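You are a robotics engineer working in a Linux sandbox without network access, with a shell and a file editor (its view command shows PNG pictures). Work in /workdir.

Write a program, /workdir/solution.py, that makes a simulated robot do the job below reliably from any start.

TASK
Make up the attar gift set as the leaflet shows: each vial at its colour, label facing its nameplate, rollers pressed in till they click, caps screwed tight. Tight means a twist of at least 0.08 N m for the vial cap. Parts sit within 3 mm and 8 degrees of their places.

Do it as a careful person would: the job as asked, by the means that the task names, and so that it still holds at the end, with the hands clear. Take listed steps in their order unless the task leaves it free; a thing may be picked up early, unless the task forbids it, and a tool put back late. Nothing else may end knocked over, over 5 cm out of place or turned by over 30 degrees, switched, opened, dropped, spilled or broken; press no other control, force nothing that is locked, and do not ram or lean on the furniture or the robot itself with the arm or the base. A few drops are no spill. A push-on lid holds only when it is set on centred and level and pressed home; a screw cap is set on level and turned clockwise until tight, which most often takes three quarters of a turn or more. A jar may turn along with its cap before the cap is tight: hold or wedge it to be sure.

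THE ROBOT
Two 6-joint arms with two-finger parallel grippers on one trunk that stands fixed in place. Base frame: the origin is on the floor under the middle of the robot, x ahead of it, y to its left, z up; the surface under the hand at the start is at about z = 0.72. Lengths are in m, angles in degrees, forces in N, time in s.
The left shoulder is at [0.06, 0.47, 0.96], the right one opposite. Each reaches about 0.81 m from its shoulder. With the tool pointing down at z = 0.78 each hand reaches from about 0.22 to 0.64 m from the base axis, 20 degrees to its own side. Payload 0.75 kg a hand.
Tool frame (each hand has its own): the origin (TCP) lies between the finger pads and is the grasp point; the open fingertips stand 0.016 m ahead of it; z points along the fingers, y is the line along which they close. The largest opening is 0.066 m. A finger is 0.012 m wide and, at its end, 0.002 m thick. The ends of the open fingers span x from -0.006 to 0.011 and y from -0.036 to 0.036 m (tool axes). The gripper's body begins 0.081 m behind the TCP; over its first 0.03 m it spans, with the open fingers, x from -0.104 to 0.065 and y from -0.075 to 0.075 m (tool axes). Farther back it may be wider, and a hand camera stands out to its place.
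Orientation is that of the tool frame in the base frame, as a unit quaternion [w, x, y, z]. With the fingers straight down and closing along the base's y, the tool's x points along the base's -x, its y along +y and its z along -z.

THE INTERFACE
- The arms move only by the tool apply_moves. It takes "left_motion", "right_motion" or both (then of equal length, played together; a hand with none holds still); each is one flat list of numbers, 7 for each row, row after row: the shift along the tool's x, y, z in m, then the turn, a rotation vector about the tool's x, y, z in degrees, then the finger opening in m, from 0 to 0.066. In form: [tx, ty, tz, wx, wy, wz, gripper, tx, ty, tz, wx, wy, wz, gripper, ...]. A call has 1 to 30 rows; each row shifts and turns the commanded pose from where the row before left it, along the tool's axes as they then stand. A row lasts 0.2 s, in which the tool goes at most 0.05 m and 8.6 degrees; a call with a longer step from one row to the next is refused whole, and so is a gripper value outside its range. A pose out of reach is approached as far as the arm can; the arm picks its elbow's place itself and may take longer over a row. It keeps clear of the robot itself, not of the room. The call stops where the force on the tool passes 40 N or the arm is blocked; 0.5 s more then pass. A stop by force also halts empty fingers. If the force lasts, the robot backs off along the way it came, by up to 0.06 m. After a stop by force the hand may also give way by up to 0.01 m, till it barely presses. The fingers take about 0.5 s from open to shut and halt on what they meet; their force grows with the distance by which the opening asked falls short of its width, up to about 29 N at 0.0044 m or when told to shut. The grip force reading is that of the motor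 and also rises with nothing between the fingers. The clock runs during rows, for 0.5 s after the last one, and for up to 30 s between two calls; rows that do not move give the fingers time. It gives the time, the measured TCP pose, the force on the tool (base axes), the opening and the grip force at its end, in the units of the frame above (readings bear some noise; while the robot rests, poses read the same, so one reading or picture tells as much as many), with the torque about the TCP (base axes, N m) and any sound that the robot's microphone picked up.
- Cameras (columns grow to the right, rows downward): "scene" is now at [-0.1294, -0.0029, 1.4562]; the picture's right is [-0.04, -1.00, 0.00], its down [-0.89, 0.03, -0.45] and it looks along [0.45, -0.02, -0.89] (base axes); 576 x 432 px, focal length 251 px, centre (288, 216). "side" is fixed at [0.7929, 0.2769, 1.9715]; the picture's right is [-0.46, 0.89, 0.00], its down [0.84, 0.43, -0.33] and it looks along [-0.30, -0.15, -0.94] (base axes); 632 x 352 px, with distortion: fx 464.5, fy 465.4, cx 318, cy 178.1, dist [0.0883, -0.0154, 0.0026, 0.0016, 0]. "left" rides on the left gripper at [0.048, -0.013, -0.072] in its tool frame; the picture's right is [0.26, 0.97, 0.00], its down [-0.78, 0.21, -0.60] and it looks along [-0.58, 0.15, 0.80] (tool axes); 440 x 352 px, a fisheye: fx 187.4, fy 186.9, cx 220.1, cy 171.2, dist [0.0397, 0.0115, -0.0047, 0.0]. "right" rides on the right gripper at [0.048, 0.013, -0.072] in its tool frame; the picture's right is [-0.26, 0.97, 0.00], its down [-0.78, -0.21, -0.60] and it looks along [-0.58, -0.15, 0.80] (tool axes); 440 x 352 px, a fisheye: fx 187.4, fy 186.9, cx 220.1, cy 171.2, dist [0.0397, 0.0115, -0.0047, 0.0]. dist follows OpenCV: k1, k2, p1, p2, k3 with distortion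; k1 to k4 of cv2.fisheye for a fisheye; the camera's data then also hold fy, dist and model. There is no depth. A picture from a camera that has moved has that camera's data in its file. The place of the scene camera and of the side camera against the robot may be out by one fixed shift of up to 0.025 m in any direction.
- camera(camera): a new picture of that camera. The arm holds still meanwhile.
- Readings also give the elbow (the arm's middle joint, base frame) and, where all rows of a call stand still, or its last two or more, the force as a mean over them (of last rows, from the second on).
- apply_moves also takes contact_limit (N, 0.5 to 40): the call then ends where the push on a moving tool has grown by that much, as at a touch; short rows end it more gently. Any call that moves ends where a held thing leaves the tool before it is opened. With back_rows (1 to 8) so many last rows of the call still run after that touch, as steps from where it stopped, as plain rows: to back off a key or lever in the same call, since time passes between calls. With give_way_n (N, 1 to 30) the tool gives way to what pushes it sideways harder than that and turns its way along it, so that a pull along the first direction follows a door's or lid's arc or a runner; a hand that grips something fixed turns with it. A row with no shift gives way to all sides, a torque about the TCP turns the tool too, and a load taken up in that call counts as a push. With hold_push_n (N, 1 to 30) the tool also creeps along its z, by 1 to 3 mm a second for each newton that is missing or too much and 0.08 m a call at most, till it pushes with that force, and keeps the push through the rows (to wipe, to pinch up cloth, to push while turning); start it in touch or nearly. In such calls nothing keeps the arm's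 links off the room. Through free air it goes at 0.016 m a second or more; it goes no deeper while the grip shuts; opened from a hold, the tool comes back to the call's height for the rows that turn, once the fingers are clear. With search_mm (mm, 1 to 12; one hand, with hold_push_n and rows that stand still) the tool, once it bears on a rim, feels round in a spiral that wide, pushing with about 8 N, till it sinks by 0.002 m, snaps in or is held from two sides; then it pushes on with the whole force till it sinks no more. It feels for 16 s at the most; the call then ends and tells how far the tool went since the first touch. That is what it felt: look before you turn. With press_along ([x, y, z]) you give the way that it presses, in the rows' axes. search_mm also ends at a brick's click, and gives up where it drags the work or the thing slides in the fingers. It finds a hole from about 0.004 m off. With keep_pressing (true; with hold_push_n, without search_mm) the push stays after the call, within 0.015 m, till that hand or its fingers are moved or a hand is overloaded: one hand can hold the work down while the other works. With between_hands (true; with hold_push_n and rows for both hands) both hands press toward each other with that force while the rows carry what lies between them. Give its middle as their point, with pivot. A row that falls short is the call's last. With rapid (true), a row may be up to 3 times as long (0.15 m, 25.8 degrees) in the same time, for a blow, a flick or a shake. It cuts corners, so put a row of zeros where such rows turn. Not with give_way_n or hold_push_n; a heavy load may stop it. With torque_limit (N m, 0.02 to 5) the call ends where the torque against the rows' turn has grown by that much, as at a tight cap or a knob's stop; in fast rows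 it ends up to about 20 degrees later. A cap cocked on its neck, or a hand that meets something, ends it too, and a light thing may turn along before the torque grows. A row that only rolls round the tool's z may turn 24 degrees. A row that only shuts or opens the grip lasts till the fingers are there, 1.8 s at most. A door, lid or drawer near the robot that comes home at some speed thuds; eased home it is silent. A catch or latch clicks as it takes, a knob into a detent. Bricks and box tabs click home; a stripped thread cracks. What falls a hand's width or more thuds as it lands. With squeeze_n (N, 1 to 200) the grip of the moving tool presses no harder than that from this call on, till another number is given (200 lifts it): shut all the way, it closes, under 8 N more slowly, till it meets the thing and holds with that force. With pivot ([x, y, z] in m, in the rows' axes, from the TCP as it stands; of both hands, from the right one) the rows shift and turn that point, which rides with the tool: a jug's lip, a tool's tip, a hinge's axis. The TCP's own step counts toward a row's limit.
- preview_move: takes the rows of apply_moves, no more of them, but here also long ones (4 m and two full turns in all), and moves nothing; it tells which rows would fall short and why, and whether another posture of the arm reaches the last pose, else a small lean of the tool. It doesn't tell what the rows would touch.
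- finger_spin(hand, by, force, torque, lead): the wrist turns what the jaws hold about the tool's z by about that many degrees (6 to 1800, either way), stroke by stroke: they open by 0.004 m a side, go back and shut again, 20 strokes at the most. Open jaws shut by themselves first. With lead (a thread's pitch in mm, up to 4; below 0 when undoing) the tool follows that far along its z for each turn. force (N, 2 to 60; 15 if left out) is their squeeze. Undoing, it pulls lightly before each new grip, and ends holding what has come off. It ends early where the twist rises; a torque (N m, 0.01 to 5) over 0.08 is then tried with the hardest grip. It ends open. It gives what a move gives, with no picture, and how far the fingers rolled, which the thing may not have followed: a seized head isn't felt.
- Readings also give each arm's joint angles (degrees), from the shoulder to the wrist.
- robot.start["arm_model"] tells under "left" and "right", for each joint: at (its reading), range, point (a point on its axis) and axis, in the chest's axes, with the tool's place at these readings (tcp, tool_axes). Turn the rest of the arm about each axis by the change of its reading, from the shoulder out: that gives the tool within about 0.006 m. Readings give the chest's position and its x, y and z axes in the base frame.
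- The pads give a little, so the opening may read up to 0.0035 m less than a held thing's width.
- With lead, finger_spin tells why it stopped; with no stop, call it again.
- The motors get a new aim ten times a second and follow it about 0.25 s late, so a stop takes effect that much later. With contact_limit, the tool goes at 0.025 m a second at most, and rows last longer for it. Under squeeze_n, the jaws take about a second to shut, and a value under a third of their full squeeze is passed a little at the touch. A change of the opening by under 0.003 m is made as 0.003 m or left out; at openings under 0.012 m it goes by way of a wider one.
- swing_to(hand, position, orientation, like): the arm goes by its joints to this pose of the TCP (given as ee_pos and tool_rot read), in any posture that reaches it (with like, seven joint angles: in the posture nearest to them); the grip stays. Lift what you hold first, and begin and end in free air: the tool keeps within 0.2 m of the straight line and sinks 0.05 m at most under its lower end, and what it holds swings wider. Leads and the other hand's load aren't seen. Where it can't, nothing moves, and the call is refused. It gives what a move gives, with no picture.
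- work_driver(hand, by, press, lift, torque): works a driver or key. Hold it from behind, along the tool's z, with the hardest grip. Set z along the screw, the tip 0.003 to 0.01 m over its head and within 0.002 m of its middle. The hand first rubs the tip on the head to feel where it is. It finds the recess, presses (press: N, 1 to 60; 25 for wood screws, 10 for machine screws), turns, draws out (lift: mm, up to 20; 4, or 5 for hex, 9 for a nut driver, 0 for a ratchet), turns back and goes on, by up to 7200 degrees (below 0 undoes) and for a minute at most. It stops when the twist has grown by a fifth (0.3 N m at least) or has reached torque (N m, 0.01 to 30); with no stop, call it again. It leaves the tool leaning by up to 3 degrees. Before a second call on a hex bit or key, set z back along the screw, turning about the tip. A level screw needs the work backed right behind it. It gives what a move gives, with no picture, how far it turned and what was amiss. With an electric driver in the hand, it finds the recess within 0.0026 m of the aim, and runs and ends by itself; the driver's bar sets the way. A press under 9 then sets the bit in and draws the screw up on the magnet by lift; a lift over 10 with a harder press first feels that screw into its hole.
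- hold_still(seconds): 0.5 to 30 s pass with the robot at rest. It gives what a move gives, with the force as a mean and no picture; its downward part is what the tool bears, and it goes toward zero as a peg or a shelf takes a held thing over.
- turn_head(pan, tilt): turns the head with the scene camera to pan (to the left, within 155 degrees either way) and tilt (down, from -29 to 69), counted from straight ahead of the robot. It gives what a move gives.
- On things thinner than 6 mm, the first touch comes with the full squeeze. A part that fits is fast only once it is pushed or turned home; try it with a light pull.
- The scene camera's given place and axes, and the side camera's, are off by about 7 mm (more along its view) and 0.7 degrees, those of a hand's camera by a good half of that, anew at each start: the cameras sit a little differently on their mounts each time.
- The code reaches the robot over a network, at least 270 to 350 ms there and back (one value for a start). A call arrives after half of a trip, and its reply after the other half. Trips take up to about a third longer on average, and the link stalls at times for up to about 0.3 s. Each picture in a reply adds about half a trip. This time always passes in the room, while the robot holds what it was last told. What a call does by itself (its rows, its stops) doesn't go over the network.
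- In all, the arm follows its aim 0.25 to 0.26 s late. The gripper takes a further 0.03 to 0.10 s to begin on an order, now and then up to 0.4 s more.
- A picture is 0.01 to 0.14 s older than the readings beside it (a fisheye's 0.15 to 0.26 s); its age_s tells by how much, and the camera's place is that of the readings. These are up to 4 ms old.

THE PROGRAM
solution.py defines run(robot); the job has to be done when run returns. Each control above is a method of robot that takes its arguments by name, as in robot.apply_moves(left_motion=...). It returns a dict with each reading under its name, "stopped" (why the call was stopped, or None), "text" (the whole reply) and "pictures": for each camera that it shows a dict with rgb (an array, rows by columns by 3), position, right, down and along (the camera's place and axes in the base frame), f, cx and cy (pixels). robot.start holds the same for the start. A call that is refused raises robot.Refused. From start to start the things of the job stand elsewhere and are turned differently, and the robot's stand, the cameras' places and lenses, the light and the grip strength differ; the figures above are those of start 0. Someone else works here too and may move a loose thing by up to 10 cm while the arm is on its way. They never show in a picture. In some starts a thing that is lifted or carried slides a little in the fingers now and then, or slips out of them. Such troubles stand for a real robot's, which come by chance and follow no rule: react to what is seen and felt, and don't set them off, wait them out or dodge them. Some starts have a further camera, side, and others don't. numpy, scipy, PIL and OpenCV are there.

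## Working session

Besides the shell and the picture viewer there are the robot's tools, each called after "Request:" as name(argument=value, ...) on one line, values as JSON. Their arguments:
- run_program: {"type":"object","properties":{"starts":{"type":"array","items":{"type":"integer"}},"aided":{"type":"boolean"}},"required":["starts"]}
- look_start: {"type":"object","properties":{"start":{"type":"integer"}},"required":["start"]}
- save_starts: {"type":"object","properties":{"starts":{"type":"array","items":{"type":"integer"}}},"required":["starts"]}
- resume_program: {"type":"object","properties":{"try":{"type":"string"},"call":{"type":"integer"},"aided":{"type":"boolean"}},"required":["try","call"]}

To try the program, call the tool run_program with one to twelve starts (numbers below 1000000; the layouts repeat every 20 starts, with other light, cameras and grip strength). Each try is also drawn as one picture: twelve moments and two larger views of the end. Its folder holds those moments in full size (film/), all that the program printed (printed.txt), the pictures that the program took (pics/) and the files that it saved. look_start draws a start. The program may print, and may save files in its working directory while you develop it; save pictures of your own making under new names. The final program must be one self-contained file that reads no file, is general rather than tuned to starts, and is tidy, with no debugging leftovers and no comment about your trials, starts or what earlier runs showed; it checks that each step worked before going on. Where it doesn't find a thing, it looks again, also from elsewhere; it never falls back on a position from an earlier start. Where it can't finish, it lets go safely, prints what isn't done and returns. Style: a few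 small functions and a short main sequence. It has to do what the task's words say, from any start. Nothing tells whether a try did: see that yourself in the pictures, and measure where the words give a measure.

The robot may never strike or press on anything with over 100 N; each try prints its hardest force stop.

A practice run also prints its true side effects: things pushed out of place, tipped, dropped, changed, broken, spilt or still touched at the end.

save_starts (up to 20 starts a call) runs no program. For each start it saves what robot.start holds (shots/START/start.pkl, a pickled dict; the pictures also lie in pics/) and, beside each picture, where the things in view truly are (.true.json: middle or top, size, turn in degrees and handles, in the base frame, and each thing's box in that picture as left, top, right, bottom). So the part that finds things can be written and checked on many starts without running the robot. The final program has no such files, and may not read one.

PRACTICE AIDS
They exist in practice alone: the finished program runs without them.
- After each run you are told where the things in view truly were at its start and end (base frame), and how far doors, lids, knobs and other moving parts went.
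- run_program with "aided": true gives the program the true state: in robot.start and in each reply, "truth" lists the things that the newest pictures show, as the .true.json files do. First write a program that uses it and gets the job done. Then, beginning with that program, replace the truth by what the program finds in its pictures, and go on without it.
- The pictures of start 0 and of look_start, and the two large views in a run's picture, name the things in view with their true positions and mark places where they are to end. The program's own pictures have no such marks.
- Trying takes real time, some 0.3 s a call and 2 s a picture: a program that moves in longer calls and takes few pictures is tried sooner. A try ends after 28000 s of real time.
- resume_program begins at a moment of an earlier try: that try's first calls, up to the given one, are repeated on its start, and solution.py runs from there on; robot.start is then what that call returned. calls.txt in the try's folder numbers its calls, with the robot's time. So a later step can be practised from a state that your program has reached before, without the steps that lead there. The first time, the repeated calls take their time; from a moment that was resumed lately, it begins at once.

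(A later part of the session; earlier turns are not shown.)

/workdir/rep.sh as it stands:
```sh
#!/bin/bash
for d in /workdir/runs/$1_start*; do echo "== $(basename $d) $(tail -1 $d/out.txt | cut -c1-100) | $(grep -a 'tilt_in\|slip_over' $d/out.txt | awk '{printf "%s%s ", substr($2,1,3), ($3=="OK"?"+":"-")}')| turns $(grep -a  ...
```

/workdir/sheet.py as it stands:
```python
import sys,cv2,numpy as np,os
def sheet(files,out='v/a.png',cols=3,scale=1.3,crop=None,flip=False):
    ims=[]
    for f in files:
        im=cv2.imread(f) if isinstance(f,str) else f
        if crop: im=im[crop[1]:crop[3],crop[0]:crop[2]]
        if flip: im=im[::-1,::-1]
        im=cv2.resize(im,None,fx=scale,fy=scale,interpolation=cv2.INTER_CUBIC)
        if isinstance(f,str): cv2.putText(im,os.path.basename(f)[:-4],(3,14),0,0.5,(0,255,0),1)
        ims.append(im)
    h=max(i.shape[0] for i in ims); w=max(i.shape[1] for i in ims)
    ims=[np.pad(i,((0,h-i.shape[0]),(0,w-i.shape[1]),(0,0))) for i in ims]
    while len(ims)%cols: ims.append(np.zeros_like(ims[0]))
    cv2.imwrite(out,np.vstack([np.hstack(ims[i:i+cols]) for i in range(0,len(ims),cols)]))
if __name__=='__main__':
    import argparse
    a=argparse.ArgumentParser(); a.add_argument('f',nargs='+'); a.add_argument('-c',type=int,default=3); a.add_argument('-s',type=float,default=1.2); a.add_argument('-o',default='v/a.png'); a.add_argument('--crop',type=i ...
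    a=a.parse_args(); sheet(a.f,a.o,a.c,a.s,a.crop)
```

```bash
cd /workdir && cat src/e_moves.py src/f_bench.py
```

```text
# ---------------------------------------------------------------- keeping clear of things
# Slices of one finger: z, the x range and the y range, in mm.
FINGER = np.vstack([lattice((x0, x1), (y0, y1), (z, z), 7) for z, x0, x1, y0, y1 in (
    (16, -3, 8, 0, 2), (12, -4, 9, 0, 3), (6, -5, 10, 0, 5.5), (0, -7, 12, 1, 8), (-8, -11, 14, 1, 12),
    (-18, -15, 16, 2, 16), (-30, -20, 19, 4, 22), (-42, -25, 24, 5, 25), (-54, -27, 38, 5, 27), (-68, -27, 42, 5, 28))])
PALM = np.vstack([lattice((-30, 40), (-75, 75), (-81, -111), 30), lattice((-104, 65), (-35, 35), (-81, -141), 35),
                  lattice((-35, 35), (-35, 35), (-170, -230), 35), lattice((40, 65), (-30, 30), (-68, -68), 30)])


def finger_points(opening):
    finger = FINGER + [0, opening / 2, 0]
    return np.vstack([finger, finger * [1, -1, 1]])


def block(T, x, y, z, rounding=0):
    """An obstacle: a box whose ranges are given in mm in the frame T."""
    ranges = np.array([x, y, z]) * MM
    return inverse(T @ pose(ranges.mean(1))), (ranges[:, 1] - ranges[:, 0]) / 2 - rounding * MM, rounding * MM


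def clearance(points, blocks):
    """The least distance from the points to the obstacles; below zero within one."""
    least = np.inf
    for into, half, rounding in blocks:
        beyond = abs(apply(into, points)) - half
        distance = np.linalg.norm(np.maximum(beyond, 0), axis=-1) + np.minimum(beyond.max(-1), 0) - rounding
        least = np.minimum(least, distance.min(-1))
    return least


def slab(height):
    return block(pose((0, 0, TABLE)), (-999, 1999), (-1999, 1999), (-999, height))


def leaflet_block(x, yaw=0.0, y=(-999, 999)):
    return block(level_pose(x, 0, yaw, TABLE) @ pose(rotation=rot_y(25 * DEG)), (0, 300), y, (-99, 310))


PLATFORM = block(pose((0, 0, TABLE)), (-999, 190), (-999, 999), (-99, 115))
UNEXPLORED = (slab(95), PLATFORM, leaflet_block(0.62))


def reachable(hand, T):
    """Joint angles for a pose that lies well within the joints' ranges, or None."""
    q = solve_joints(hand, T)
    return q if q is not None and (q > JOINT_MIN).all() and (q < JOINT_MAX).all() else None


def body_points(hand, q):
    elbow, wrist, _, tool = chain(hand, q)
    return np.vstack([apply(tool, PALM), np.linspace(wrist, elbow, 8) - 0.035 * UP])


def arm_points(arm, q):
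    carried = finger_points(max(arm.opening, arm.gap))
    if arm.part:
        carried = np.vstack([carried, apply(arm.held, arm.part.kind.hull)])
    return np.vstack([body_points(arm.hand, q), apply(forward(arm.hand, q), carried)])


def travel(arm, target, blocks=UNEXPLORED):
    """Goes by the joints to a pose in free air, rising on the way as far as needed."""
    start, goal = arm.joints, arm.solve(target)

    def room(a, b):
        count = int(abs(b - a).max() / (5 * DEG)) + 3
        return clearance(np.vstack([arm_points(arm, q) for q in np.linspace(a, b, count)]), blocks)

    needed = min(room(start, start), room(goal, goal), 0.016) - 0.003
    for rise in np.array([0, 2.5, 5, 8, 12, 17, 23, 32]) * DEG:
        path = [start, start - [0, rise, 0, 0, 0, 0], goal - [0, rise, 0, 0, 0, 0], goal]
        if room(path[1], path[2]) > needed:
            break
    if not arm.follow(path[1:] if rise else [goal]):
        raise Trouble("the arm was stopped on its way")


def viewpoint(arm, target, distance, rotation, aside=0.18):
    """The tool pose with that orientation whose camera sees the target clear of the fingers."""
    eye = np.array([0.048, -0.013 if arm.hand == "left" else 0.013, -0.072])
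    return pose(target - rotation @ (eye + distance * unit(np.array([-aside, 0, 1]))), rotation)


def viewpoints(arm, target, distances):
    """All reachable poses for looking at a target from above, with their joint angles."""
    outward, found = heading(target - SHOULDER[arm.hand]), []
    for distance, aside, turn, lean, roll in itertools.product(
            distances, (0.15, 0.4), range(-160, 181, 20), range(0, 61, 15), range(6)):
        rotation = leaning(target, outward + turn * DEG, lean * DEG)[:3, :3] @ rot_z(roll * np.pi / 3)
        if (rotation @ unit(np.array([-aside, 0, 1])))[2] < -0.6 and (lean or 0 <= turn < 60):
            T = viewpoint(arm, target, distance, rotation, aside)
            found.append((T, reachable(arm.hand, T)))
    return [(T, q) for T, q in found if q is not None]


def look_at(arm, target, distances, blocks, dislike):
    """A picture of a target from the clear viewpoint whose line of sight is disliked least."""
    def cost(option):
        T, q = option
        return dislike(unit(apply(T, arm.mount[:3, 3]) - target)) + 0.15 * np.linalg.norm((q - now) * [1, 1, 1, 1, 1, 0.4])

    now = arm.joints
    for T, q in sorted(viewpoints(arm, target, distances), key=cost):
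        if clearance(arm_points(arm, q), blocks) > 0.015:
            travel(arm, T, blocks)
            return arm.look()
    raise Trouble("there is no place to look from")


def park(arm):
    place = leaning(SHOULDER[arm.hand] + [0.34, 0, 0.02], 0, 0)
    if np.linalg.norm(arm.tool[:3, 3] - place[:3, 3]) > 0.03:
        travel(arm, place)


# ---------------------------------------------------------------- calibration
def find_stand(arm):
    """Looks for the stand from above, from several places if need be."""
    for x, y, turn in ((0.46, 0, 0), (0.40, 0.08, 20), (0.50, 0, -15), (0.36, -0.05, 0)):
        middle = np.array([x, y, STAND_TOP])
        rotation = leaning(middle, heading(middle - SHOULDER[arm.hand]) + turn * DEG, 25 * DEG)[:3, :3]
        travel(arm, viewpoint(arm, middle, 0.27, rotation))
        fit = search_stand(arm.look(), middle, 0.18, np.arange(0, 360, 4) * DEG)
        if fit.score > 0.6 and fit.count > 80:
            return level_pose(*fit.pose[:2, 3], heading(fit.pose[:, 0]), STAND_TOP)
    raise Trouble("the stand was not found")


def varied(options, count):
    """So many viewpoints whose postures differ most, in an order that is short to travel."""
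    features = np.array([np.r_[2 * q[:5], np.cos(q[5]), np.sin(q[5])] for _, q in options])
    chosen = [int(np.argmin(np.linalg.norm(features - features.mean(0), axis=1)))]
    while len(chosen) < count:
        chosen.append(int(np.argmax(np.linalg.norm(features[:, None] - features[chosen], axis=2).min(1))))
    return [options[i][0] for i in sorted(chosen, key=lambda i: options[i][1][5])]


def calibrate(arms):
    """Learns where each hand truly is from many looks at the stand; returns the stand's pose."""
    for _ in range(3):
        views = []
        for arm in arms[::-1]:
            park(arm)
        for count, arm in enumerate(arms, 1):
            stand = find_stand(arm)
            options = [(T, q) for T, q in viewpoints(arm, stand[:3, 3], (0.19, 0.22))
                       if clearance(arm_points(arm, q), UNEXPLORED) > 0.025]
            for T in varied(options, 9):
                travel(arm, T)
                views.append(View(arm, arm.readings, arm.look()))
                views[-1].take(search_stand(views[-1].picture, stand[:3, 3], 0.045,
                                            heading(stand[:, 0]) + np.arange(-10, 11, 2) * DEG))
                if any(view.stand is not None for view in views):
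                    stand = adjust(arms[:count], views, stand)
            park(arm)
        for view in views:
            view.take(fit_outline([view.picture], STAND, stand, (3, 3, 3, 2, 2, 2), (4, 3, 2, 2)))
        stand = adjust(arms, views, stand)
        if all(sum(view.error < 4 for view in views if view.arm is arm) >= 7 for arm in arms):
            return stand, views
    raise Trouble("the hand cameras could not be calibrated")
# ---------------------------------------------------------------- what is where on the table
CELL = 0.002
MAP = np.moveaxis(np.mgrid[0.19:0.72:CELL, -0.46:0.52:CELL, TABLE + 0.01:1:1][..., 0], 0, -1)
RING = lathe((8, 0), (8, 10))[::6]
VIAL_FOOT, NECK_TOP = -0.016, 0.044
EMPTY, SEATED, ROLLER_SET, CLICKED, CAP_SET, TIGHT = range(6)


def table_map(pictures, height):
    """The colours so high above the table, as most pictures agree on them; black where none shows it."""
    layers, points = [], MAP + (height - 0.01) * UP
    for picture in pictures:
        sight, at = points - picture.eye, picture.pixels(points)
        distance = np.linalg.norm(sight, axis=2)
        shown = (lookup(picture.free, at) > 0.99) & (distance < 0.45) & (sight[..., 2] < -0.53 * distance)
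        layers.append(np.ma.array(lookup(picture.light, at), mask=np.dstack([~shown] * 3)))
    return np.ma.median(np.ma.array(layers), 0).filled(0).astype(np.float32)


def broad(mask, size):
    """The areas of a mask that are at least so many cells across, small holes aside."""
    closed = cv2.morphologyEx(mask.astype(np.uint8), cv2.MORPH_CLOSE, np.ones((3, 3)))
    return cv2.morphologyEx(closed, cv2.MORPH_OPEN, np.ones((size, size)))


def find_leaflet(colours):
    """The leaflet as an obstacle, from the line of its white foot."""
    white = broad(colours[..., 0] > 1.45, 7) * (MAP[..., 0] > 0.58)
    _, label, stats, _ = cv2.connectedComponentsWithStats(white)
    if len(stats) < 2 or stats[1:, cv2.CC_STAT_WIDTH].max() < 60:
        return leaflet_block(0.66)
    white = label == 1 + stats[1:, cv2.CC_STAT_WIDTH].argmax()
    columns = np.flatnonzero(white.any(0))
    x, y = MAP[white.argmax(0)[columns], columns, :2].T
    slope, foot = theilslopes(x, y, method="joint")[:2]
    return leaflet_block(foot - 0.005, -np.arctan(slope), (y[-1] / MM - 460, y[0] / MM + 460))


def find_front(colours):
    """The x of the table's front edge."""
    rows = np.median(colours[:70, (MAP[0, :, 1] > -0.05) & (MAP[0, :, 1] < 0.35)], 1)
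    return MAP[1 + np.argmax(np.diff(cv2.blur(rows[:, 2] / (rows[:, 0] + 0.1), (1, 3))[:, 0])), 0, 0]


def find_clutter(odd):
    """Broad flat things, such as the rack, as obstacles."""
    blocks = []
    for contour in cv2.findContours(broad(odd, 15), cv2.RETR_EXTERNAL, cv2.CHAIN_APPROX_SIMPLE)[0]:
        centre, size, angle = cv2.minAreaRect(contour[:, 0, ::-1].astype(np.float32))
        half = np.array(size) * CELL / MM / 2 - 1.5
        if half.max() > 35:
            T = level_pose(*(MAP[0, 0, :2] + np.array(centre) * CELL), angle * DEG, TABLE)
            blocks.append(block(T, (-half[0], half[0]), (-half[1], half[1]), (0, 13)))
    return blocks


def likeness(colours, kind):
    """How much each cell of the map looks like the middle of such a part, from 0 to 1."""
    red, green, blue = np.moveaxis(colours + 0.005, -1, 0)
    if kind is ROLLER:
        around = cv2.morphologyEx(blue, cv2.MORPH_OPEN, np.ones((13, 13)))
        return cv2.GaussianBlur(np.clip(blue - np.maximum(around, 0.75), 0, 0.6) / 0.6, (0, 0), 1.5)
    like = {"cap": (blue < 0.17 * red) & (green > 0.25 * red) & (red > 0.35), "khus": green > 1.2 * red,
            "rose": (green < 0.42 * red) & (blue > 0.65 * green) & (red > 0.2),
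            "jasmine": (blue < 0.45 * green) & (green > 0.45 * red) & (red > 0.3)}[kind.name].astype(np.float32)
    return 1.3 * (cv2.GaussianBlur(like, (0, 0), 3) - cv2.blur(like, (31, 31)))


def best_pictures(pictures, spot, count):
    """The nearest pictures that show a spot from above."""
    shown = [p for p in pictures if p.sample(p.free, spot + RING).min() > 0.99 and unit(spot - p.eye)[2] < -0.5]
    return sorted(shown, key=lambda p: np.linalg.norm(p.eye - spot))[:count]


def find_parts(pictures, colours, where):
    """The parts that the map suggests and the pictures bear out, the surest first."""
    parts, kept, higher = [], [], table_map(pictures, 0.033)
    for kind in VIALS + [CAP, ROLLER]:
        like = (likeness(colours, kind) + likeness(higher if kind in VIALS else colours, kind)) / 2 * where
        peaks = (like > 0.2) & (like >= cv2.dilate(like, np.ones((9, 9))))
        for spot in MAP[peaks][np.argsort(-like[peaks])][:8]:
            near = best_pictures(pictures, spot, 3)
            parts += fit_anyhow(near, kind, spot)[:1] if near else []
    for part in sorted(parts, key=lambda part: (part.kind is ROLLER) - part.score):
        apart = all(np.linalg.norm((part.middle - other.middle)[:2]) > 0.016 for other in kept)
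        if apart and part.score > (0.65 if part.kind is CAP else 0.38):
            kept.append(part)
    return kept


def part_block(part):
    r, length = part.kind.radius / MM + 1, part.kind.length / MM
    return block(part.pose, (-r, r), (-r, r), (-1, length + 1), 0 if part.kind in VIALS else 4)


class Bench:
    """The arms, and where the stand, the loose parts and the obstacles were last seen."""

    def __init__(self, robot):
        self.arms = [Arm(robot, "left"), Arm(robot, "right")]
        self.stand, self.parts, self.room, self.front = None, [], list(UNEXPLORED), 0.2
        self.stage = {vial: EMPTY for vial in VIALS}

    def use(self, arm):
        """Gets the other arm out of the way."""
        for other in self.arms:
            if other is not arm:
                park(other)
        return arm

    def nearest(self, point):
        return min(self.arms, key=lambda arm: np.linalg.norm(point - SHOULDER[arm.hand]))

    def loose(self, kind):
        parts = [part for part in self.parts if part.kind is kind]
        if not parts:
            raise Trouble(f"no loose {kind.name} is in sight")
        return max(parts, key=lambda part: part.score)

    def pocket(self, vial, height=0.0):
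        return self.stand @ pose((POCKET_X[vial.name] * MM, 0, height))

    def blocks(self, *without):
        """The obstacles on the table, without the given parts or vials in the stand."""
        blocks = self.room + [part_block(part) for part in self.parts if part not in without]
        for vial, stage in self.stage.items():
            if stage != EMPTY and vial not in without:
                blocks += [block(self.pocket(vial), (-13, 13), (-13, 13), (0, 32)),
                           block(self.pocket(vial), (-12, 12), (-12, 12), (20, (45, 59, 72)[stage // 2]), 6)]
        return blocks + ([] if self in without else [block(self.stand, (-88, 88), (-36, 36), (-24, 0))])

    def survey(self):
        """Looks the whole table over with both hand cameras."""
        pictures = []
        for arm in self.arms:
            self.use(arm)
            for x, y in ((0.32, 0.36), (0.55, 0.36), (0.55, 0.2), (0.55, 0.04), (0.32, 0.04), (0.32, 0.2)):
                target = np.array([x, y if arm.hand == "left" else -0.85 * y, TABLE])
                pictures.append(look_at(arm, target, (0.25,), UNEXPLORED, lambda sight: -3 * sight[2]))
        self.read_table(pictures)

    def read_table(self, pictures):
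        def beside(blocks, margin):
            return clearance(MAP[..., None, :], blocks) > margin

        colours = table_map(pictures, 0.01)
        self.front, self.room, self.parts = find_front(colours), [PLATFORM, find_leaflet(colours)], []
        table = (MAP[..., 0] > self.front) & beside(self.blocks(), 0.005)
        self.room += find_clutter(table & ((colours.min(2) < 0.6 * colours.max(2)) | (colours.min(2) > 1.5)))
        self.parts = find_parts(pictures, colours, table & beside(self.room, 0.001) & (MAP[..., 1] > -0.41))

    def inspect(self, part):
        """Looks at a part from close by until its pose is sure; returns the pictures."""
        arm, pictures = self.use(self.nearest(part.middle)), []
        arm.opening, wanted = OPEN, UP
        for _ in range(7):
            def dislike(sight):
                again = max([sight @ unit(p.eye - part.middle) for p in pictures], default=0)
                return 8 * max(again - 0.85, 0) - 2 * min(sight @ wanted, 0.65 + 0.3 * wanted[2])

            pictures.append(look_at(arm, part.middle, (0.135, 0.165, 0.2), self.blocks() + [slab(0)], dislike))
            if len(pictures) < 2:
                continue
            best, *others = fit_anyhow(pictures, part.kind, part.middle)
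            if best.score < (0.35 if len(pictures) < 4 else 0.5):
                break
            part.pose, part.score = best.pose, best.score
            marks = [sum(mark_seen(p, part.kind, best.pose @ twin) for p in pictures) for twin in part.kind.twins]
            order = np.argsort(marks)[::-1]
            part.pose, wanted = best.pose @ part.kind.twins[order[0]], UP
            if len(order) > 1 and marks[order[0]] - marks[order[1]] < 0.8:
                sides = [(best.pose @ part.kind.twins[k])[:3, :3] @ part.kind.mark_side for k in order[:2]]
                wanted = min(sides, key=lambda side: max(side @ unit(p.eye - part.middle) for p in pictures) - side[2])
            elif part.kind is ROLLER and max(abs(unit(p.eye - part.middle) @ best.pose[:3, 1]) for p in pictures) < 0.5 and len(pictures) < 5:
                wanted = best.pose[:3, 1] * np.sign(best.pose[:3, 1] @ (SHOULDER[arm.hand] - part.middle))
            elif best.score > max([0.45] + [other.score + 0.12 for other in others if not alike(best, other)]):
                return pictures
        self.parts.remove(part)
        raise Trouble(f"the {part.kind.name} is not where it was seen")
```

```bash
cd /workdir && cat src/g_plan.py src/h_hands.py
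```

```text
# ---------------------------------------------------------------- choosing grasps and places
HOVER = 0.045 * UP


@dataclass(eq=False)
class Grasp:
    """The tool's pose in a thing's frame, the thing's width between the pads and the opening to come with."""
    pose: np.ndarray
    width: float
    opening: float
    dislike: float


def grasps(point, width, depth, pitches, best_pitch=0, arounds=(0,), rolls=(0, 180), dislike=0.0):
    """Grasps that have a point so deep behind the fingertips; all in mm and degrees."""
    return [Grasp(pose(np.array(point) * MM, rot_z(around * DEG) @ rot_y(np.pi - pitch * DEG) @ rot_z(roll * DEG))
                  @ pose((-2.5 * MM, 0, (depth - 16) * MM)), width * MM, (width + room) * MM,
                  dislike + min(((pitch - best_pitch) / 30) ** 2, 3) + (16 - room) / 2)
            for around in arounds for pitch in pitches for roll in rolls for room in (16, 9)]


GRASPS = {vial: grasps((0, 0, 38), 24, 8, (0, 10, 20, 30, 42, 55, 70, 90), arounds=(0, 90, 180, 270)) for vial in VIALS}
GRASPS[ROLLER] = (grasps((0, 0, 12.5), 14, 3.8, (45, 55, 65, 75, 90, 105, 120), 65)
                  + grasps((0, 0, 10.5), 21, 3.8, (90,), 90, rolls=(90, 270), dislike=5))
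GRASPS[CAP] = (grasps((0, 0, 20), 22.4, 7, (0, 30, 45, 60, 75, 90, 105, 120), 45)
               + grasps((0, 0, 15), 30, 8.5, (90,), 90, rolls=(90, 270), dislike=6))
LEANS = (-24, -16, -8, 0, 8, 16, 24)
STAND_GRASPS = ([grasp for x in (-28, 28) for grasp in grasps((x, 0, -4), 30.5, 7, LEANS, arounds=(90,))]
                + [grasp for x in (-56, 0, 56) for y in (-24.3, 24.3)
                   for grasp in grasps((x, y, -4), 23.3, 7, LEANS, dislike=3 + abs(x) / 10)])


def beyond(excess, scale):
    return (np.maximum(excess, 0) / scale) ** 2


def strain(arm, T, opening, blocks):
    """How awkward it is to come down to a tool pose; infinite where it cannot be done."""
    q = reachable(arm.hand, T) if abs(T[2, 1]) < 0.1 and T[2, 2] < -0.2 else None
    if q is None or reachable(arm.hand, shifted(T, HOVER)) is None:
        return np.inf
    fingers = clearance(apply(T, finger_points(opening)), blocks)
    body = clearance(body_points(arm.hand, q), blocks + [slab(0)])
    if fingers < 0.002 or body < 0.008:
        return np.inf
    return (beyond(60 - q[2] / DEG, 15) + beyond(28 - q[4] / DEG, 10) + (q[3] / DEG / 130) ** 2
            + beyond(abs(q[5]) / DEG - 140, 15) + beyond(0.009 - fingers, 0.004) + beyond(0.025 - body, 0.012))


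def stances(kind, T):
    """The poses that are all the same to a round part."""
    return [T] if kind in VIALS else [T @ level_pose(0, 0, turn * DEG) for turn in range(0, 360, 15)]


def easiest(arm, poses, grasp, blocks):
    """The least strain of holding a thing in one of some poses, and that pose."""
    return min(((strain(arm, T @ grasp.pose, grasp.opening, blocks), T) for T in poses), key=lambda pair: pair[0])


def holds(bench, kind, T, blocks):
    """The cost and the thing's pose for each arm and grasp that can hold a part at T."""
    found = {(arm, grasp): easiest(arm, stances(kind, T), grasp, blocks) for arm in bench.arms for grasp in GRASPS[kind]}
    return {way: (cost + way[1].dislike / 2, T) for way, (cost, T) in found.items() if cost < np.inf}


def free_spots(bench, blocks):
    spots = np.mgrid[0.27:0.46:0.06, -0.3:0.36:0.06, TABLE + 0.01:1:1].reshape(3, -1).T
    return spots[(spots[:, 0] > bench.front + 0.045) & (clearance(spots[:, None], blocks) > 0.04)]


def resting_poses(kind, spot, fallen):
    """The poses in which a part may be put down at a spot."""
    rests = [kind.rests["lying"] @ twin for twin in (kind.twins if kind in VIALS and fallen else [pose()] * (kind not in VIALS))]
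    rests += [kind.rests["upright"]] * (kind is not ROLLER)
    return [level_pose(*spot[:2], yaw * DEG, TABLE) @ rest for rest in rests for yaw in range(0, 360, 30)]


@dataclass
class Carry:
    cost: float
    arm: Arm = None
    grasp: Grasp = None
    start: np.ndarray = None
    end: np.ndarray = None
    final: bool = False


def cheapest(ways, T, blocks, limit):
    """Of the given holds, the one that costs least if it has to hold the part at T as well."""
    best = limit, None
    for (arm, grasp), (cost, _) in sorted(ways.items(), key=lambda item: item[1][0]):
        if cost < best[0]:
            cost += grasp.dislike / 2 + strain(arm, T @ grasp.pose, grasp.opening, blocks)
            best = (cost, (arm, grasp)) if cost < best[0] else best
    return best


def plan_carry(bench, part, goal, goal_blocks):
    """The next carry of a part: to its goal if that is easy, else to a place where it can be grasped anew."""
    blocks, best = bench.blocks(part), Carry(100)
    places = {way: hold for way, hold in holds(bench, part.kind, goal, goal_blocks).items()
              if part.kind in VIALS or way[1].pose[2, 0] > -0.01}
    for around, skew in itertools.product((blocks, bench.room[:2]), np.array([0, 18, -18, 32, -32]) * DEG):
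        picks = holds(bench, part.kind, turned(part.pose, part.middle, skew * UP), around)
        if picks:
            break
    for way in picks:
        if not skew and way in places and picks[way][0] + places[way][0] < best.cost:
            best = Carry(picks[way][0] + places[way][0], *way, picks[way][1], places[way][1], True)
    for spot in free_spots(bench, blocks):
        detour = 3 + 2 * np.linalg.norm(spot - goal[:3, 3]) + 2 * np.linalg.norm(spot - part.middle)
        for T in resting_poses(part.kind, spot, part.pose[2, 2] < 0.5):
            first, way = cheapest(picks, T, blocks, best.cost - detour)
            second, onward = cheapest(places, T, blocks, best.cost - detour - first)
            if way and onward:
                best = Carry(detour + first + second, *way, picks[way][1], T)
    if best.arm is None:
        raise Trouble(f"the {part.kind.name} cannot be brought to its place")
    return best


def stand_dislike(bench, T, blocks):
    """How badly a pose of the stand suits both arms' work at its pockets."""
    pockets = apply(T, [(x * MM, 0, 0) for x in POCKET_X.values()])
    left, right = (np.linalg.norm((pockets - SHOULDER[hand])[:, :2], axis=1) for hand in ("left", "right"))
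    reach = beyond(np.minimum(left, right).max() - 0.545, 0.012) + beyond(right - 0.57, 0.04).sum() + beyond(left - 0.6, 0.06).sum()
    points = apply(T, STAND_POINTS)
    return reach + beyond(0.03 - clearance(points, blocks), 0.01) + beyond(bench.front + 0.025 - points[:, 0].min(), 0.008)


def plan_stand(bench):
    """A carry that brings the stand where the arms can work on it, or None if it is best left where it is."""
    blocks, now = bench.blocks(bench), bench.stand
    picks = {(arm, grasp): grasp.dislike + strain(arm, now @ grasp.pose, grasp.opening, blocks)
             for arm in bench.arms for grasp in STAND_GRASPS}
    picks = sorted([(cost, way) for way, cost in picks.items() if cost < np.inf], key=lambda pick: pick[0])
    goals = [level_pose(x, y, heading(now[:, 0]) + turn * DEG, STAND_TOP) for x in np.arange(0.28, 0.47, 0.015)
             for y in np.arange(-0.15, 0.16, 0.015) for turn in range(-90, 91, 15)]
    goals = [(stand_dislike(bench, T, blocks) + np.linalg.norm(to_vector(inverse(now) @ T) * [8, 8, 0, 0, 0, 1]), T)
             for T in goals if clearance(apply(T, STAND_POINTS), blocks) > 0.008]
    best = Carry(stand_dislike(bench, now, blocks) - 2)
    for dislike, T in sorted(goals, key=lambda goal: goal[0])[:400]:
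        for cost, (arm, grasp) in picks:
            if dislike + cost < best.cost:
                total = dislike + cost + strain(arm, T @ grasp.pose, grasp.opening, blocks)
                best = Carry(total, arm, grasp, now, T, True) if total < best.cost else best
    return best if best.arm else None
# ---------------------------------------------------------------- taking, carrying and setting down
PADS = np.array([0.0025, 0, 0.01])
SQUEEZE = 25


def move(arm, T, stride=0.012, touching=False):
    if not arm.line(T, stride, touching):
        raise Trouble("the hand was stopped or lost what it held")


def come_above(bench, arm, T):
    travel(bench.use(arm), shifted(T, HOVER), bench.blocks() + [slab(0)])


def lower(arm, T):
    """Comes down to a pose where it may touch something, lining up just above it."""
    move(arm, shifted(T, 0.004 * UP))
    arm.settle(shifted(T, 0.004 * UP), PADS, level=0.8 * MM, height=0.8 * MM, tries=8)
    move(arm, T, touching=True)


def take(arm, part, T, grasp):
    """Takes a part whose pose is T from the hand's place above it, and lifts it."""
    lower(arm, T @ grasp.pose)
    arm.grip(0, SQUEEZE)
    if abs(arm.gap - grasp.width) > 0.004:
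        let_go(arm)
        raise Trouble(f"the fingers missed the {part.kind.name}")
    along_pads = to_vector(inverse(arm.tool @ pose(PADS)) @ T @ grasp.pose @ pose(PADS)) * [1, 0, 1, 0, 1, 0]
    arm.part, arm.held = part, pose(PADS) @ from_vector(along_pads) @ inverse(grasp.pose @ pose(PADS))
    move(arm, shifted(arm.tool, 0.8 * HOVER))


def let_go(arm):
    """Eases the grip, so that a part can settle between the fingers, then opens and rises."""
    width = arm.gap
    for room in (0.004, 0.013):
        arm.grip(min(width + room, OPEN))
    arm.part = None
    arm.line(shifted(arm.tool, HOVER))


def set_down(bench, arm, T, blocks):
    tool = T @ inverse(arm.held)
    travel(arm, shifted(tool, 0.8 * HOVER), blocks + [slab(0)])
    lower(arm, shifted(tool, -0.5 * MM * UP))
    let_go(arm)


def find_in_hand(arm, picture, pieces, sigma, least):
    """Renews the held part's pose against the tool from the hand's picture."""
    pieces = [(apply(arm.held, corners) - PADS, step, solid) for corners, step, solid in pieces]
    fit = fit_outline([picture], pieces, arm.tool @ pose(PADS), sigma)
    if fit.score < least:
        raise Trouble(f"the {arm.part.kind.name} has shifted in the fingers")
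    arm.held = inverse(arm.tool) @ fit.pose @ pose(-PADS) @ arm.held


def pick_up(bench, part, carry):
    """Looks once more from above the part, and takes it."""
    arm, grasp = carry.arm, carry.grasp
    arm.opening = grasp.opening
    come_above(bench, arm, carry.start @ grasp.pose)
    base = pose((*part.middle[:2], TABLE))
    again = fit_resting([arm.look()], part.kind, inverse(base) @ part.pose, base, 4)
    if again.score < 0.25:
        raise Trouble(f"the {part.kind.name} has been moved")
    bench.parts.remove(part)
    take(arm, part, again.pose @ inverse(part.pose) @ carry.start, grasp)


def fetch(bench, kind, vial, height):
    """Takes a loose part so that it can go to a height over the vial's pocket, setting it down on the way if need be.

    Returns the arm and the part's pose at that goal, turned to suit the grasp.
    """
    part = bench.loose(kind)
    for _ in range(4):
        bench.inspect(part)
        carry = plan_carry(bench, part, bench.pocket(vial, height), bench.blocks(part, vial))
        pick_up(bench, part, carry)
        if carry.final:
            return carry.arm, carry.end
        set_down(bench, carry.arm, carry.end, bench.blocks())
        part.pose = carry.end
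        bench.parts.append(part)
    raise Trouble(f"the {kind.name} could not be grasped the right way")


def tilt_in(arm, rim, edge, tilt, slide, depths):
    """Brings the held part into an opening edge first; returns whether it got in.

    rim is the part's pose with its bottom level with the opening. The edge, a point of that bottom, is
    dipped to the first depth, slid against the wall and led down along it; then the part comes upright.
    """
    pivot, tip, (dip, led, full) = apply(rim, edge), apply(arm.held, edge), np.array(depths) * MM
    out = unit(pivot - rim[:3, 3])
    tilted = turned(rim, pivot, np.cross(UP, out) * tilt * DEG) @ inverse(arm.held)

    def depth():
        return pivot[2] - apply(arm.tool, tip)[2]

    def go(T, aside, down):
        there = apply(arm.tool, tip) + aside * MM * out - down * UP
        move(arm, shifted(T, there - apply(T, tip)), 0.004, touching=True)

    start = shifted(tilted, 0.004 * UP - 0.003 * out)
    move(arm, start)
    arm.settle(start, tip, level=0.6 * MM, tries=10)
    go(tilted, 0, dip - depth())
    for _ in range(2):
        go(tilted, slide, 0.001)
        go(tilted, 0, led - depth())
        if depth() > 0.7 * led:
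            go(rim @ inverse(arm.held), 0, full - depth())
            break
    return depth() > 0.68 * full


def slip_over(arm, rim):
    """Lowers the held cap over the roller, whose ball guides it; returns whether it got down."""
    for height in (0.0155, 0.009, 0.004, -0.001):
        T = shifted(rim, height * UP) @ inverse(arm.held)
        move(arm, T, 0.006, touching=height < 0.015)
        if height > 0.015:
            arm.settle(T, arm.held[:3, 3], level=0.5 * MM, tries=10)
    return (arm.tool @ arm.held)[2, 3] - rim[2, 3] < 0.004
```

```bash
cd /workdir && cat src/i_steps.py; cat dev.py; ./rep.sh 022
```

```text
# ---------------------------------------------------------------- the steps of the job
STROKE, TWIST, BEARING, PITCH = 150 * DEG, 0.09, 7, 0.002
ROLLER_LOOSE, ROLLER_HOME, CAP_LOOSE = NECK_TOP - 0.007, NECK_TOP - 0.008, NECK_TOP - 0.007


def fit_stand(bench, arm, picture, least=0.5):
    """Renews the stand's pose from a near picture."""
    hiding = [apply(bench.pocket(vial), box((-13, 13), (-13, 13), (0, 45))) for vial in VIALS if bench.stage[vial]]
    hiding += [apply(arm.tool @ arm.held, 1.15 * arm.part.kind.hull)] if arm.part else []
    fit = fit_outline([picture], STAND, bench.stand, (4, 4, 0.5, 0.3, 0.3, 3), (7, 5, 3, 2, 2), hiding)
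    if fit.score < least or fit.count < 40:
        raise Trouble("the stand is not where it was seen")
    bench.stand = level_pose(*fit.pose[:2, 3], heading(fit.pose[:, 0]), STAND_TOP)


def look_at_stand(bench, arm):
    picture = look_at(bench.use(arm), bench.stand[:3, 3], (0.17, 0.2, 0.24), bench.blocks() + [slab(0)], lambda sight: -2 * sight[2])
    fit_stand(bench, arm, picture)


def place_stand(bench):
    """Brings the stand to where the hands reach straight down to its pockets."""
    carry = plan_stand(bench)
    if carry:
        arm, grasp = carry.arm, carry.grasp
        look_at_stand(bench, arm)
        arm.opening = min(grasp.opening, grasp.width + 0.013)
        come_above(bench, arm, bench.stand @ grasp.pose)
        fit_stand(bench, arm, arm.look())
        take(arm, Part(STAND_KIND, bench.stand), bench.stand, grasp)
        bench.stand = carry.end
        set_down(bench, arm, carry.end, bench.blocks(bench))
        look_at_stand(bench, arm)


def seat_vial(bench, vial):
    arm, _ = fetch(bench, vial, vial, -0.003)
    find_in_hand(arm, arm.look(), vial.pieces, (0.5, 0.3, 0.15, 0.7, 3, 0.7), 0.4)
    for _ in range(4):
        travel(arm, bench.pocket(vial, 0.022) @ inverse(arm.held), bench.blocks() + [slab(0)])
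        picture = arm.look()
        fit_stand(bench, arm, picture, 0.4)
        find_in_hand(arm, picture, vial.pieces, (0.3, 0.1, 0.1, 0.3, 1, 0.3), 0.3)
        corner = np.sign(apply(inverse(bench.pocket(vial)), SHOULDER[arm.hand])) * [0.012, 0.012, 0]
        if tilt_in(arm, bench.pocket(vial), corner, 11, 7, (4.5, 11, 17.5)):
            return let_go(arm)
        move(arm, shifted(arm.tool, 0.025 * UP))
    raise Trouble(f"the {vial.name} vial does not go into its pocket")


def find_on_axis(picture, pieces, T, spread):
    """Finds an upright round thing at T's height, within some mm of T; returns its pose and the fit's score."""
    starts = [shifted(T, np.array([x, y, 0]) * spread * MM) for x in (0, -1, 1) for y in (0, -1, 1)]
    fits = [fit_outline([picture], pieces, start, (spread, spread, 0.2, 0.1, 0.1, 0.1), (4, 3, 2, 2)) for start in starts]
    fit = max(fits, key=lambda fit: fit.score - 0.03 * np.linalg.norm((fit.pose - T)[:2, 3]) / MM)
    return shifted(T, (fit.pose - T)[:3, 3] * [1, 1, 0]), fit.score


def sight_neck(bench, arm, vial, goal):
    """Stops short of the neck with the held part and finds both in one picture; returns the part's pose on the rim."""
    kind, tool = arm.part.kind, goal @ inverse(arm.held)
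    ahead = unit((tool[:3, 2] + 0.1 * tool[:3, 0]) * [1, 1, 0])
    travel(arm, shifted(tool, 0.028 * UP - (3 * kind.radius + 0.024) * ahead), bench.blocks() + [slab(0)])
    picture = arm.look()
    fit_stand(bench, arm, picture, 0.3)
    top, pieces, height = (ROLLER_TOP, NECK, NECK_TOP) if kind is ROLLER else (CAP_TOP, ROLLER_TOP, ROLLER_HOME)
    find_in_hand(arm, picture, top, (0.8, 0.4, 0.3, 0.3, 1.2, 0.3), 0.5)
    neck, score = find_on_axis(picture, pieces, bench.pocket(vial, height), 0.6)
    neck = neck if score > 0.5 else bench.pocket(vial)
    rim = pose((*neck[:2, 3], STAND_TOP + NECK_TOP), goal[:3, :3])
    move(arm, shifted(rim, 0.022 * UP) @ inverse(arm.held))
    return rim, ahead


def set_roller(bench, vial):
    arm, goal = fetch(bench, ROLLER, vial, NECK_TOP - 0.004)
    for _ in range(4):
        rim, ahead = sight_neck(bench, arm, vial, goal)
        if tilt_in(arm, rim, 0.0041 * ahead @ rim[:3, :3], 20, 4, (2.5, 5, 6)):
            return let_go(arm)
        move(arm, shifted(arm.tool, 0.025 * UP))
    raise Trouble(f"the roller does not find the {vial.name} vial's neck")


def set_cap(bench, vial):
    arm, goal = fetch(bench, CAP, vial, NECK_TOP - 0.004)
    for _ in range(4):
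        if slip_over(arm, sight_neck(bench, arm, vial, goal)[0]):
            return let_go(arm)
        move(arm, shifted(arm.tool, 0.025 * UP))
    raise Trouble(f"the cap does not go over the {vial.name} vial's roller")


def come_upright(bench, vial, height, opening, rolls):
    """Brings the better arm straight above the vial; returns it and its pose with the fingertips so high over the rim."""
    above, options = leaning(bench.pocket(vial, NECK_TOP + height + 0.016)[:3, 3], 0, 0), []
    for arm, roll in itertools.product(bench.arms, rolls):
        q = solve_joints(arm.hand, above)
        if q is not None:
            T = forward(arm.hand, np.r_[q[:5], roll * DEG])
            options.append((strain(arm, T, opening, bench.blocks(vial)), arm, T))
    cost, arm, T = min(options, key=lambda option: option[0], default=(np.inf, None, None))
    if cost == np.inf:
        raise Trouble(f"the {vial.name} vial is out of reach")
    arm.opening = opening
    come_above(bench, arm, T)
    return arm, T


def over(T, thing, x=0.0):
    """The tool pose T shifted on its level, so that an upright thing lies at that x of the tool."""
    return shifted(T, (thing[:3, 3] - apply(T, (x, 0, 0))) * [1, 1, 0])


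def right_up(bench, vial):
    """Stands up what leans on the neck, by nearly closing the fingers round it from several sides."""
    for roll in (-45, 45, -45):
        arm, T = come_upright(bench, vial, 0.003, 0.05, [roll])
        lower(arm, over(T, bench.pocket(vial), PADS[0]))
        for opening in (0.024, 0.017, 0.05):
            arm.grip(opening, 5)
        move(arm, shifted(T, HOVER))


def press_roller(bench, vial):
    for righted in (False, True):
        arm, T = come_upright(bench, vial, 0.0135, 0.004, (0, -45, 45, -90, 90))
        picture = arm.look()
        fit_stand(bench, arm, picture, 0.3)
        roller, score = find_on_axis(picture, ROLLER_TOP, bench.pocket(vial, ROLLER_LOOSE), 1.5)
        if score > 0.55:
            break
        if righted:
            bench.stage[vial] = SEATED
            raise Trouble(f"no roller stands in the {vial.name} vial")
        right_up(bench, vial)
    lower(arm, over(T, roller, PADS[0]))
    arm.sounds = ""
    for _ in range(10):
        if not arm.push(5) or "snap" in arm.sounds or arm.reply[arm.hand + "_contact_force"][2] > 35:
            break
    arm.line(shifted(T, HOVER))
    if "snap" not in arm.sounds:
        raise Trouble(f"the roller did not click into the {vial.name} vial")


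def turn_cap(bench, arm, vial):
    """One clockwise stroke, bearing down so that the stand does not turn along; returns how far the cap went."""
    arm.grip(0)
    if abs(arm.gap - 2 * CAP.radius) > 0.003:
        let_go(arm)
        bench.stage[vial] = CLICKED
        raise Trouble(f"no cap stands on the {vial.name} vial")
    move(arm, shifted(arm.tool, -0.002 * UP), touching=True)
    arm.push(BEARING)
    angle = arm.twist(STROKE, TWIST)
    arm.relax()
    arm.grip(0.036)
    return angle


def screw_cap(bench, vial):
    """Screws the cap down until the twist stops two strokes in a row at the same place."""
    arm, T = come_upright(bench, vial, 0.004, 0.036, [-STROKE / 2 / DEG])
    strokes = []
    for _ in range(12):
        picture, sunk = arm.look(), min(sum(strokes) / (2 * np.pi) * PITCH, 0.005)
        fit_stand(bench, arm, picture, 0.25)
        cap, score = find_on_axis(picture, CAP_TOP, bench.pocket(vial, CAP_LOOSE - sunk), 1.5)
        T = over(T, cap if score > 0.55 else bench.pocket(vial), 0.7 * MM)
        move(arm, T)
        arm.settle(T, PADS, level=0.7 * MM, tries=6)
        strokes.append(turn_cap(bench, arm, vial))
        if len(strokes) > 1 and strokes[-2] < STROKE - 4 * DEG and strokes[-1] < 45 * DEG:
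            return move(arm, shifted(arm.tool, HOVER))
        move(arm, T)
    raise Trouble(f"the {vial.name} vial's cap does not get tight")


def free_hands(bench):
    """Lifts the hands and puts what they still hold on the table."""
    for arm in bench.arms:
        if not arm.part and arm.opening < arm.gap - 0.002:
            arm.relax()
            let_go(arm)
        if arm.tool[2, 3] < TABLE + 0.11:
            arm.line(shifted(arm.tool, 0.03 * UP))
        if arm.part and arm.gap > 0.006:
            ways = {(arm, Grasp(inverse(arm.held), arm.gap, arm.gap + 0.013, 0)): (0, None)}
            places = [(cheapest(ways, T, bench.blocks(), 100)[0] + 5 * np.linalg.norm(spot - arm.tool[:3, 3]), T)
                      for spot in free_spots(bench, bench.blocks()) for T in resting_poses(arm.part.kind, spot, False)]
            set_down(bench, arm, min(places, key=lambda place: place[0])[1], bench.blocks())
        arm.part = None


def look_around(bench):
    for arm in bench.arms:
        arm.opening = OPEN
    bench.stand = find_stand(bench.use(bench.arms[0]))
    look_at_stand(bench, bench.arms[0])
    bench.survey()


def next_step(bench):
    """Does what comes next: the vials first, then the rollers, then the caps."""
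    vial = min(VIALS, key=lambda vial: (bench.stage[vial] + 1) // 2)
    if not any(bench.stage.values()):
        place_stand(bench)
    (seat_vial, set_roller, press_roller, set_cap, screw_cap)[bench.stage[vial]](bench, vial)
    bench.stage[vial] += 1
import glob,pickle,sys
for _f in sorted(glob.glob('/workdir/src/[a-y]_*.py')): exec(compile(open(_f).read(),_f,'exec'))
from sheet import sheet
np.set_printoptions(precision=2,suppress=True,linewidth=200)
def given_pose(p):
    U,_,V=np.linalg.svd(np.column_stack([p['right'],p['down'],p['along']])); return pose(p['position'],U@V)
def show(pic,gain=0.55): return (np.clip(pic.light*gain,0,1)**(1/2.2)*255).astype(np.uint8)[:,:,::-1].copy()
def draw(im,uv,s,col=(0,0,255),off=(0,0)):
    for u in np.asarray(uv).reshape(-1,2): cv2.circle(im,(int(((u[0]-off[0]+.5)*s-.5)*16),int(((u[1]-off[1]+.5)*s-.5)*16)),14,col,-1,cv2.LINE_AA,4)
def zoom(pic,centre,half=50,s=4,pts=(),gain=0.55):
    c=np.round(centre).astype(int);off=c-half
    im=np.pad(show(pic,gain),((400,400),(400,400),(0,0)));o=np.clip(off+400,0,[im.shape[1]-2*half,im.shape[0]-2*half]);im=im[o[1]:o[1]+2*half,o[0]:o[0]+2*half]
    im=cv2.resize(im,None,fx=s,fy=s,interpolation=cv2.INTER_CUBIC)
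    for k,uv in enumerate(pts): draw(im,uv,s,[(255,0,0),(0,0,255),(0,160,0),(255,0,255)][k%4],off)
    return im
def load(run):
    D=pickle.load(open(glob.glob(f'/workdir/runs/{run}*/log.pkl')[0],'rb'))
    for p in D['pics']: p['pic']=Picture(p['shot'],p['pose'])
    return D
def raw(p): return p['shot']['rgb'][:,:,::-1].copy()
U6=np.repeat([1e3,57.296],3)
def plane(pic,T,u=(-20,20),v=(-5,65),s=8,gain=.5,grid=5):
    """picture laid on the x-z plane of T (mm), with a grid"""
    U,V=np.meshgrid(np.arange(u[0],u[1],1/s),np.arange(v[1],v[0],-1/s))
    im=lookup(show(pic,gain),pic.pixels(apply(T,np.dstack([U,0*U,V])*MM)),cv2.INTER_CUBIC).copy()
    for a in range(int(np.ceil(u[0]/grid))*grid,u[1],grid):
        for b in range(int(np.ceil(v[0]/grid))*grid,v[1],grid):
            cv2.circle(im,(int((a-u[0])*s),int((v[1]-b)*s)),1 if (a%10 or b%10) else 2,(255,0,0) if a and b else (0,0,255),-1)
    return im
def facing(T,eye):
    e=apply(inverse(T),eye);return T@pose((0,0,0),rot_z(heading(e)+np.pi/2))
def poly_dist(pic,corners,pts):
    """signed pixel distance of pts from a convex piece's outline"""
    ring=silhouette(corners,pic.eye)-pic.eye
    inward=unit(np.cross(ring,np.roll(ring,-1,0)))
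    return -(unit(pic.rays(pts))@inward.T).min(1)*pic.focal[0]
def fit_shape(sets,make,p0,psig,sigma=(3,3,.05,.1,.1,5),reaches=(3,2,2,2),view_sigma=0.4):
    """sets: list of (pictures,T). returns params, poses"""
    p=np.array(p0,float);Ts=[T for _,T in sets];nv=sum(len(s[0]) for s in sets);sh=np.zeros((nv,2))
    for reach in reaches:
        obs=[];M=make(p);v=0
        for k,(pics,_) in enumerate(sets):
            for pic in pics:
                eye=apply(inverse(Ts[k]),pic.eye)
                for m,piece in enumerate(M):
                    pts,al=outline(piece[0],eye);keep=np.ones(len(pts),bool)
                    for o in M:
                        if o is not piece and o[2] and piece[2]: keep&=~covered(pts,o[0],eye,.004)
                    if len(piece)>3: keep&=piece[3](pts,eye)
                    if keep.sum()<2: continue
                    e,n,f,_=find_edges(pic,apply(Ts[k],pts[keep]),al[keep]@Ts[k][:3,:3].T,np.tile(piece[1],(keep.sum(),1)),reach)
                    if f.any(): obs.append((k,v,pic,m,e[f]))
                v+=1
        sg=np.array(sigma)*np.repeat([MM,DEG],3)
        def res(x):
            M=make(x[:len(p)]);TT=[Ts[k]@from_vector(x[len(p)+6*k:][:6]*sg) for k in range(len(sets))];S=x[len(p)+6*len(sets):].reshape(-1,2)
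            return np.concatenate([poly_dist(pic,apply(TT[k],M[m][0]),e+S[v]) for k,v,pic,m,e in obs]+[(x[:len(p)]-p0)/psig*.3,x[len(p):len(p)+6*len(sets)]*.3,S.ravel()/view_sigma*.3*3])
        r=least_squares(res,np.r_[p,np.zeros(6*len(sets)),sh.ravel()],loss='soft_l1',f_scale=.3,max_nfev=12,diff_step=None,x_scale=1.0)
        p=r.x[:len(p)];Ts=[Ts[k]@from_vector(r.x[len(p)+6*k:][:6]*sg) for k in range(len(sets))];sh=r.x[len(p)+6*len(sets):].reshape(-1,2)
        print(p,'med',np.median(abs(r.fun)).round(3),len(r.fun))
    return p,Ts
def overlay(pic,M,T,half=40,s=5,gain=.5):
    pts,al,st=model_edges([m[:3] for m in M],apply(inverse(T),pic.eye))
    uv=pic.pixels(apply(T,pts));return zoom(pic,(uv.min(0)+uv.max(0))/2,half,s,[uv],gain)
def lying(c,yaw,length): 
    return pose(c,rot_z(yaw)@rot_y(np.pi/2))@pose((0,0,-length/2))
def recal(D):
    for p in D['pics']:
        o,m,e=D['cal'][p['hand']];p['pic'].pose=forward(p['hand'],p['readings']+o)@m@from_vector(e)
    return D
DS=(0,1,2,3,5,6,7,9,12,15,16,19)
def data(s):
    D=pickle.load(open(f'runs/009_start{s}/log.pkl','rb'));parts,fix,stand=pickle.load(open(f'runs/009_start{s}/parts.pkl','rb'))
    P=[p for p in D['pics'] if p['tag']]
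    for p in P: p['pic']=Picture(p['shot'],p['pose'])
    return P,parts,fix,stand
== 022_start1 END [3, 3, 1] troubles 8 | ros+ jas+ khu+ rol- rol- rol- rol+ rol+ | turns 
TROUBLE n133 the stand is not where it was seen
TROUBLE n236 the roller is not where it was seen
TROUBLE n428 the roller is not where it was seen
TROUBLE n466 the roller is not where it was seen
TROUBLE n505 the roller is not where it was seen
TROUBLE n545 the roller is not where it was seen
TROUBLE n580 the roller is not where it was seen
TROUBLE n614 the roller is not where it was seen
== 022_start12 END [3, 2, 1] troubles 8 | ros- ros+ jas+ khu- khu- khu+ rol+ rol+ rol+ | turns 
TROUBLE n271 no roller stands in the rose vial
TROUBLE n314 the roller is not where it was seen
TROUBLE n421 the roller is not where it was seen
TROUBLE n460 the roller is not where it was seen
TROUBLE n495 the roller is not where it was seen
TROUBLE n530 the roller is not where it was seen
TROUBLE n639 the roller did not click into the jasmine vial
TROUBLE n681 the roller did not click into the jasmine vial
== 022_start2 END [0, 0, 0] troubles 8 | | turns 
TROUBLE n62 the rose is not where it was seen
TROUBLE n107 the rose is not where it was seen
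TROUBLE n151 the rose is not where it was seen
TROUBLE n195 the rose is not where it was seen
TROUBLE n239 the rose is not where it was seen
TROUBLE n284 the rose is not where it was seen
TROUBLE n328 the rose is not where it was seen
TROUBLE n373 the rose is not where it was seen
== 022_start3 END [1, 1, 0] troubles 8 | ros+ jas- jas- jas- jas+ | turns 
TROUBLE n40 the hand was stopped or lost what it held
TROUBLE n227 the arm was stopped on its way
TROUBLE n268 the khus is not where it was seen
TROUBLE n309 the hand was stopped or lost what it held
TROUBLE n346 the khus cannot be brought to its place
TROUBLE n383 the khus cannot be brought to its place
TROUBLE n420 the khus cannot be brought to its place
TROUBLE n457 the khus cannot be brought to its place
== 022_start4 END [5, 5, 5] troubles 4 | ros+ jas+ khu- khu- khu- khu- khu+ rol- rol- rol- rol- rol+ rol+ rol+ cap+ cap+ cap+ | turns 150 150 150 150 150 141 10 149 150 149 150 150 144 4 150 149 150 149 149 149 10 17 
TROUBLE n180 the stand is not where it was seen
TROUBLE n279 the khus has shifted in the fingers
TROUBLE n433 the roller does not find the rose vial's neck
TROUBLE n921 the cap is not where it was seen
== 022_start5 END [1, 1, 1] troubles 8 | ros+ jas+ khu+ | turns 
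TROUBLE n106 the stand is not where it was seen
TROUBLE n227 the roller is not where it was seen
TROUBLE n266 the roller is not where it was seen
TROUBLE n305 the roller is not where it was seen
TROUBLE n342 the roller is not where it was seen
TROUBLE n381 the roller is not where it was seen
TROUBLE n420 the roller is not where it was seen
TROUBLE n459 the roller is not where it was seen
== 022_start6 END [3, 1, 1] troubles 8 | ros+ jas+ khu+ rol- rol- rol- rol- rol+ rol- rol- rol- rol- | turns 
TROUBLE n92 the jasmine is not where it was seen
TROUBLE n204 the roller is not where it was seen
TROUBLE n303 the roller does not find the rose vial's neck
TROUBLE n350 the roller is not where it was seen
TROUBLE n490 the roller does not find the jasmine vial's neck
TROUBLE n537 the roller is not where it was seen
TROUBLE n572 the roller is not where it was seen
TROUBLE n605 the roller is not where it was seen
== 022_start7 END [2, 1, 1] troubles 8 | ros+ jas+ khu- khu+ rol- rol- rol- rol+ | turns 
TROUBLE n291 the roller did not click into the rose vial
TROUBLE n338 the roller did not click into the rose vial
TROUBLE n382 the roller did not click into the rose vial
TROUBLE n427 the roller did not click into the rose vial
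TROUBLE n471 the roller did not click into the rose vial
TROUBLE n518 the roller did not click into the rose vial
TROUBLE n562 the roller did not click into the rose vial
TROUBLE n609 the roller did not click into the rose vial
```

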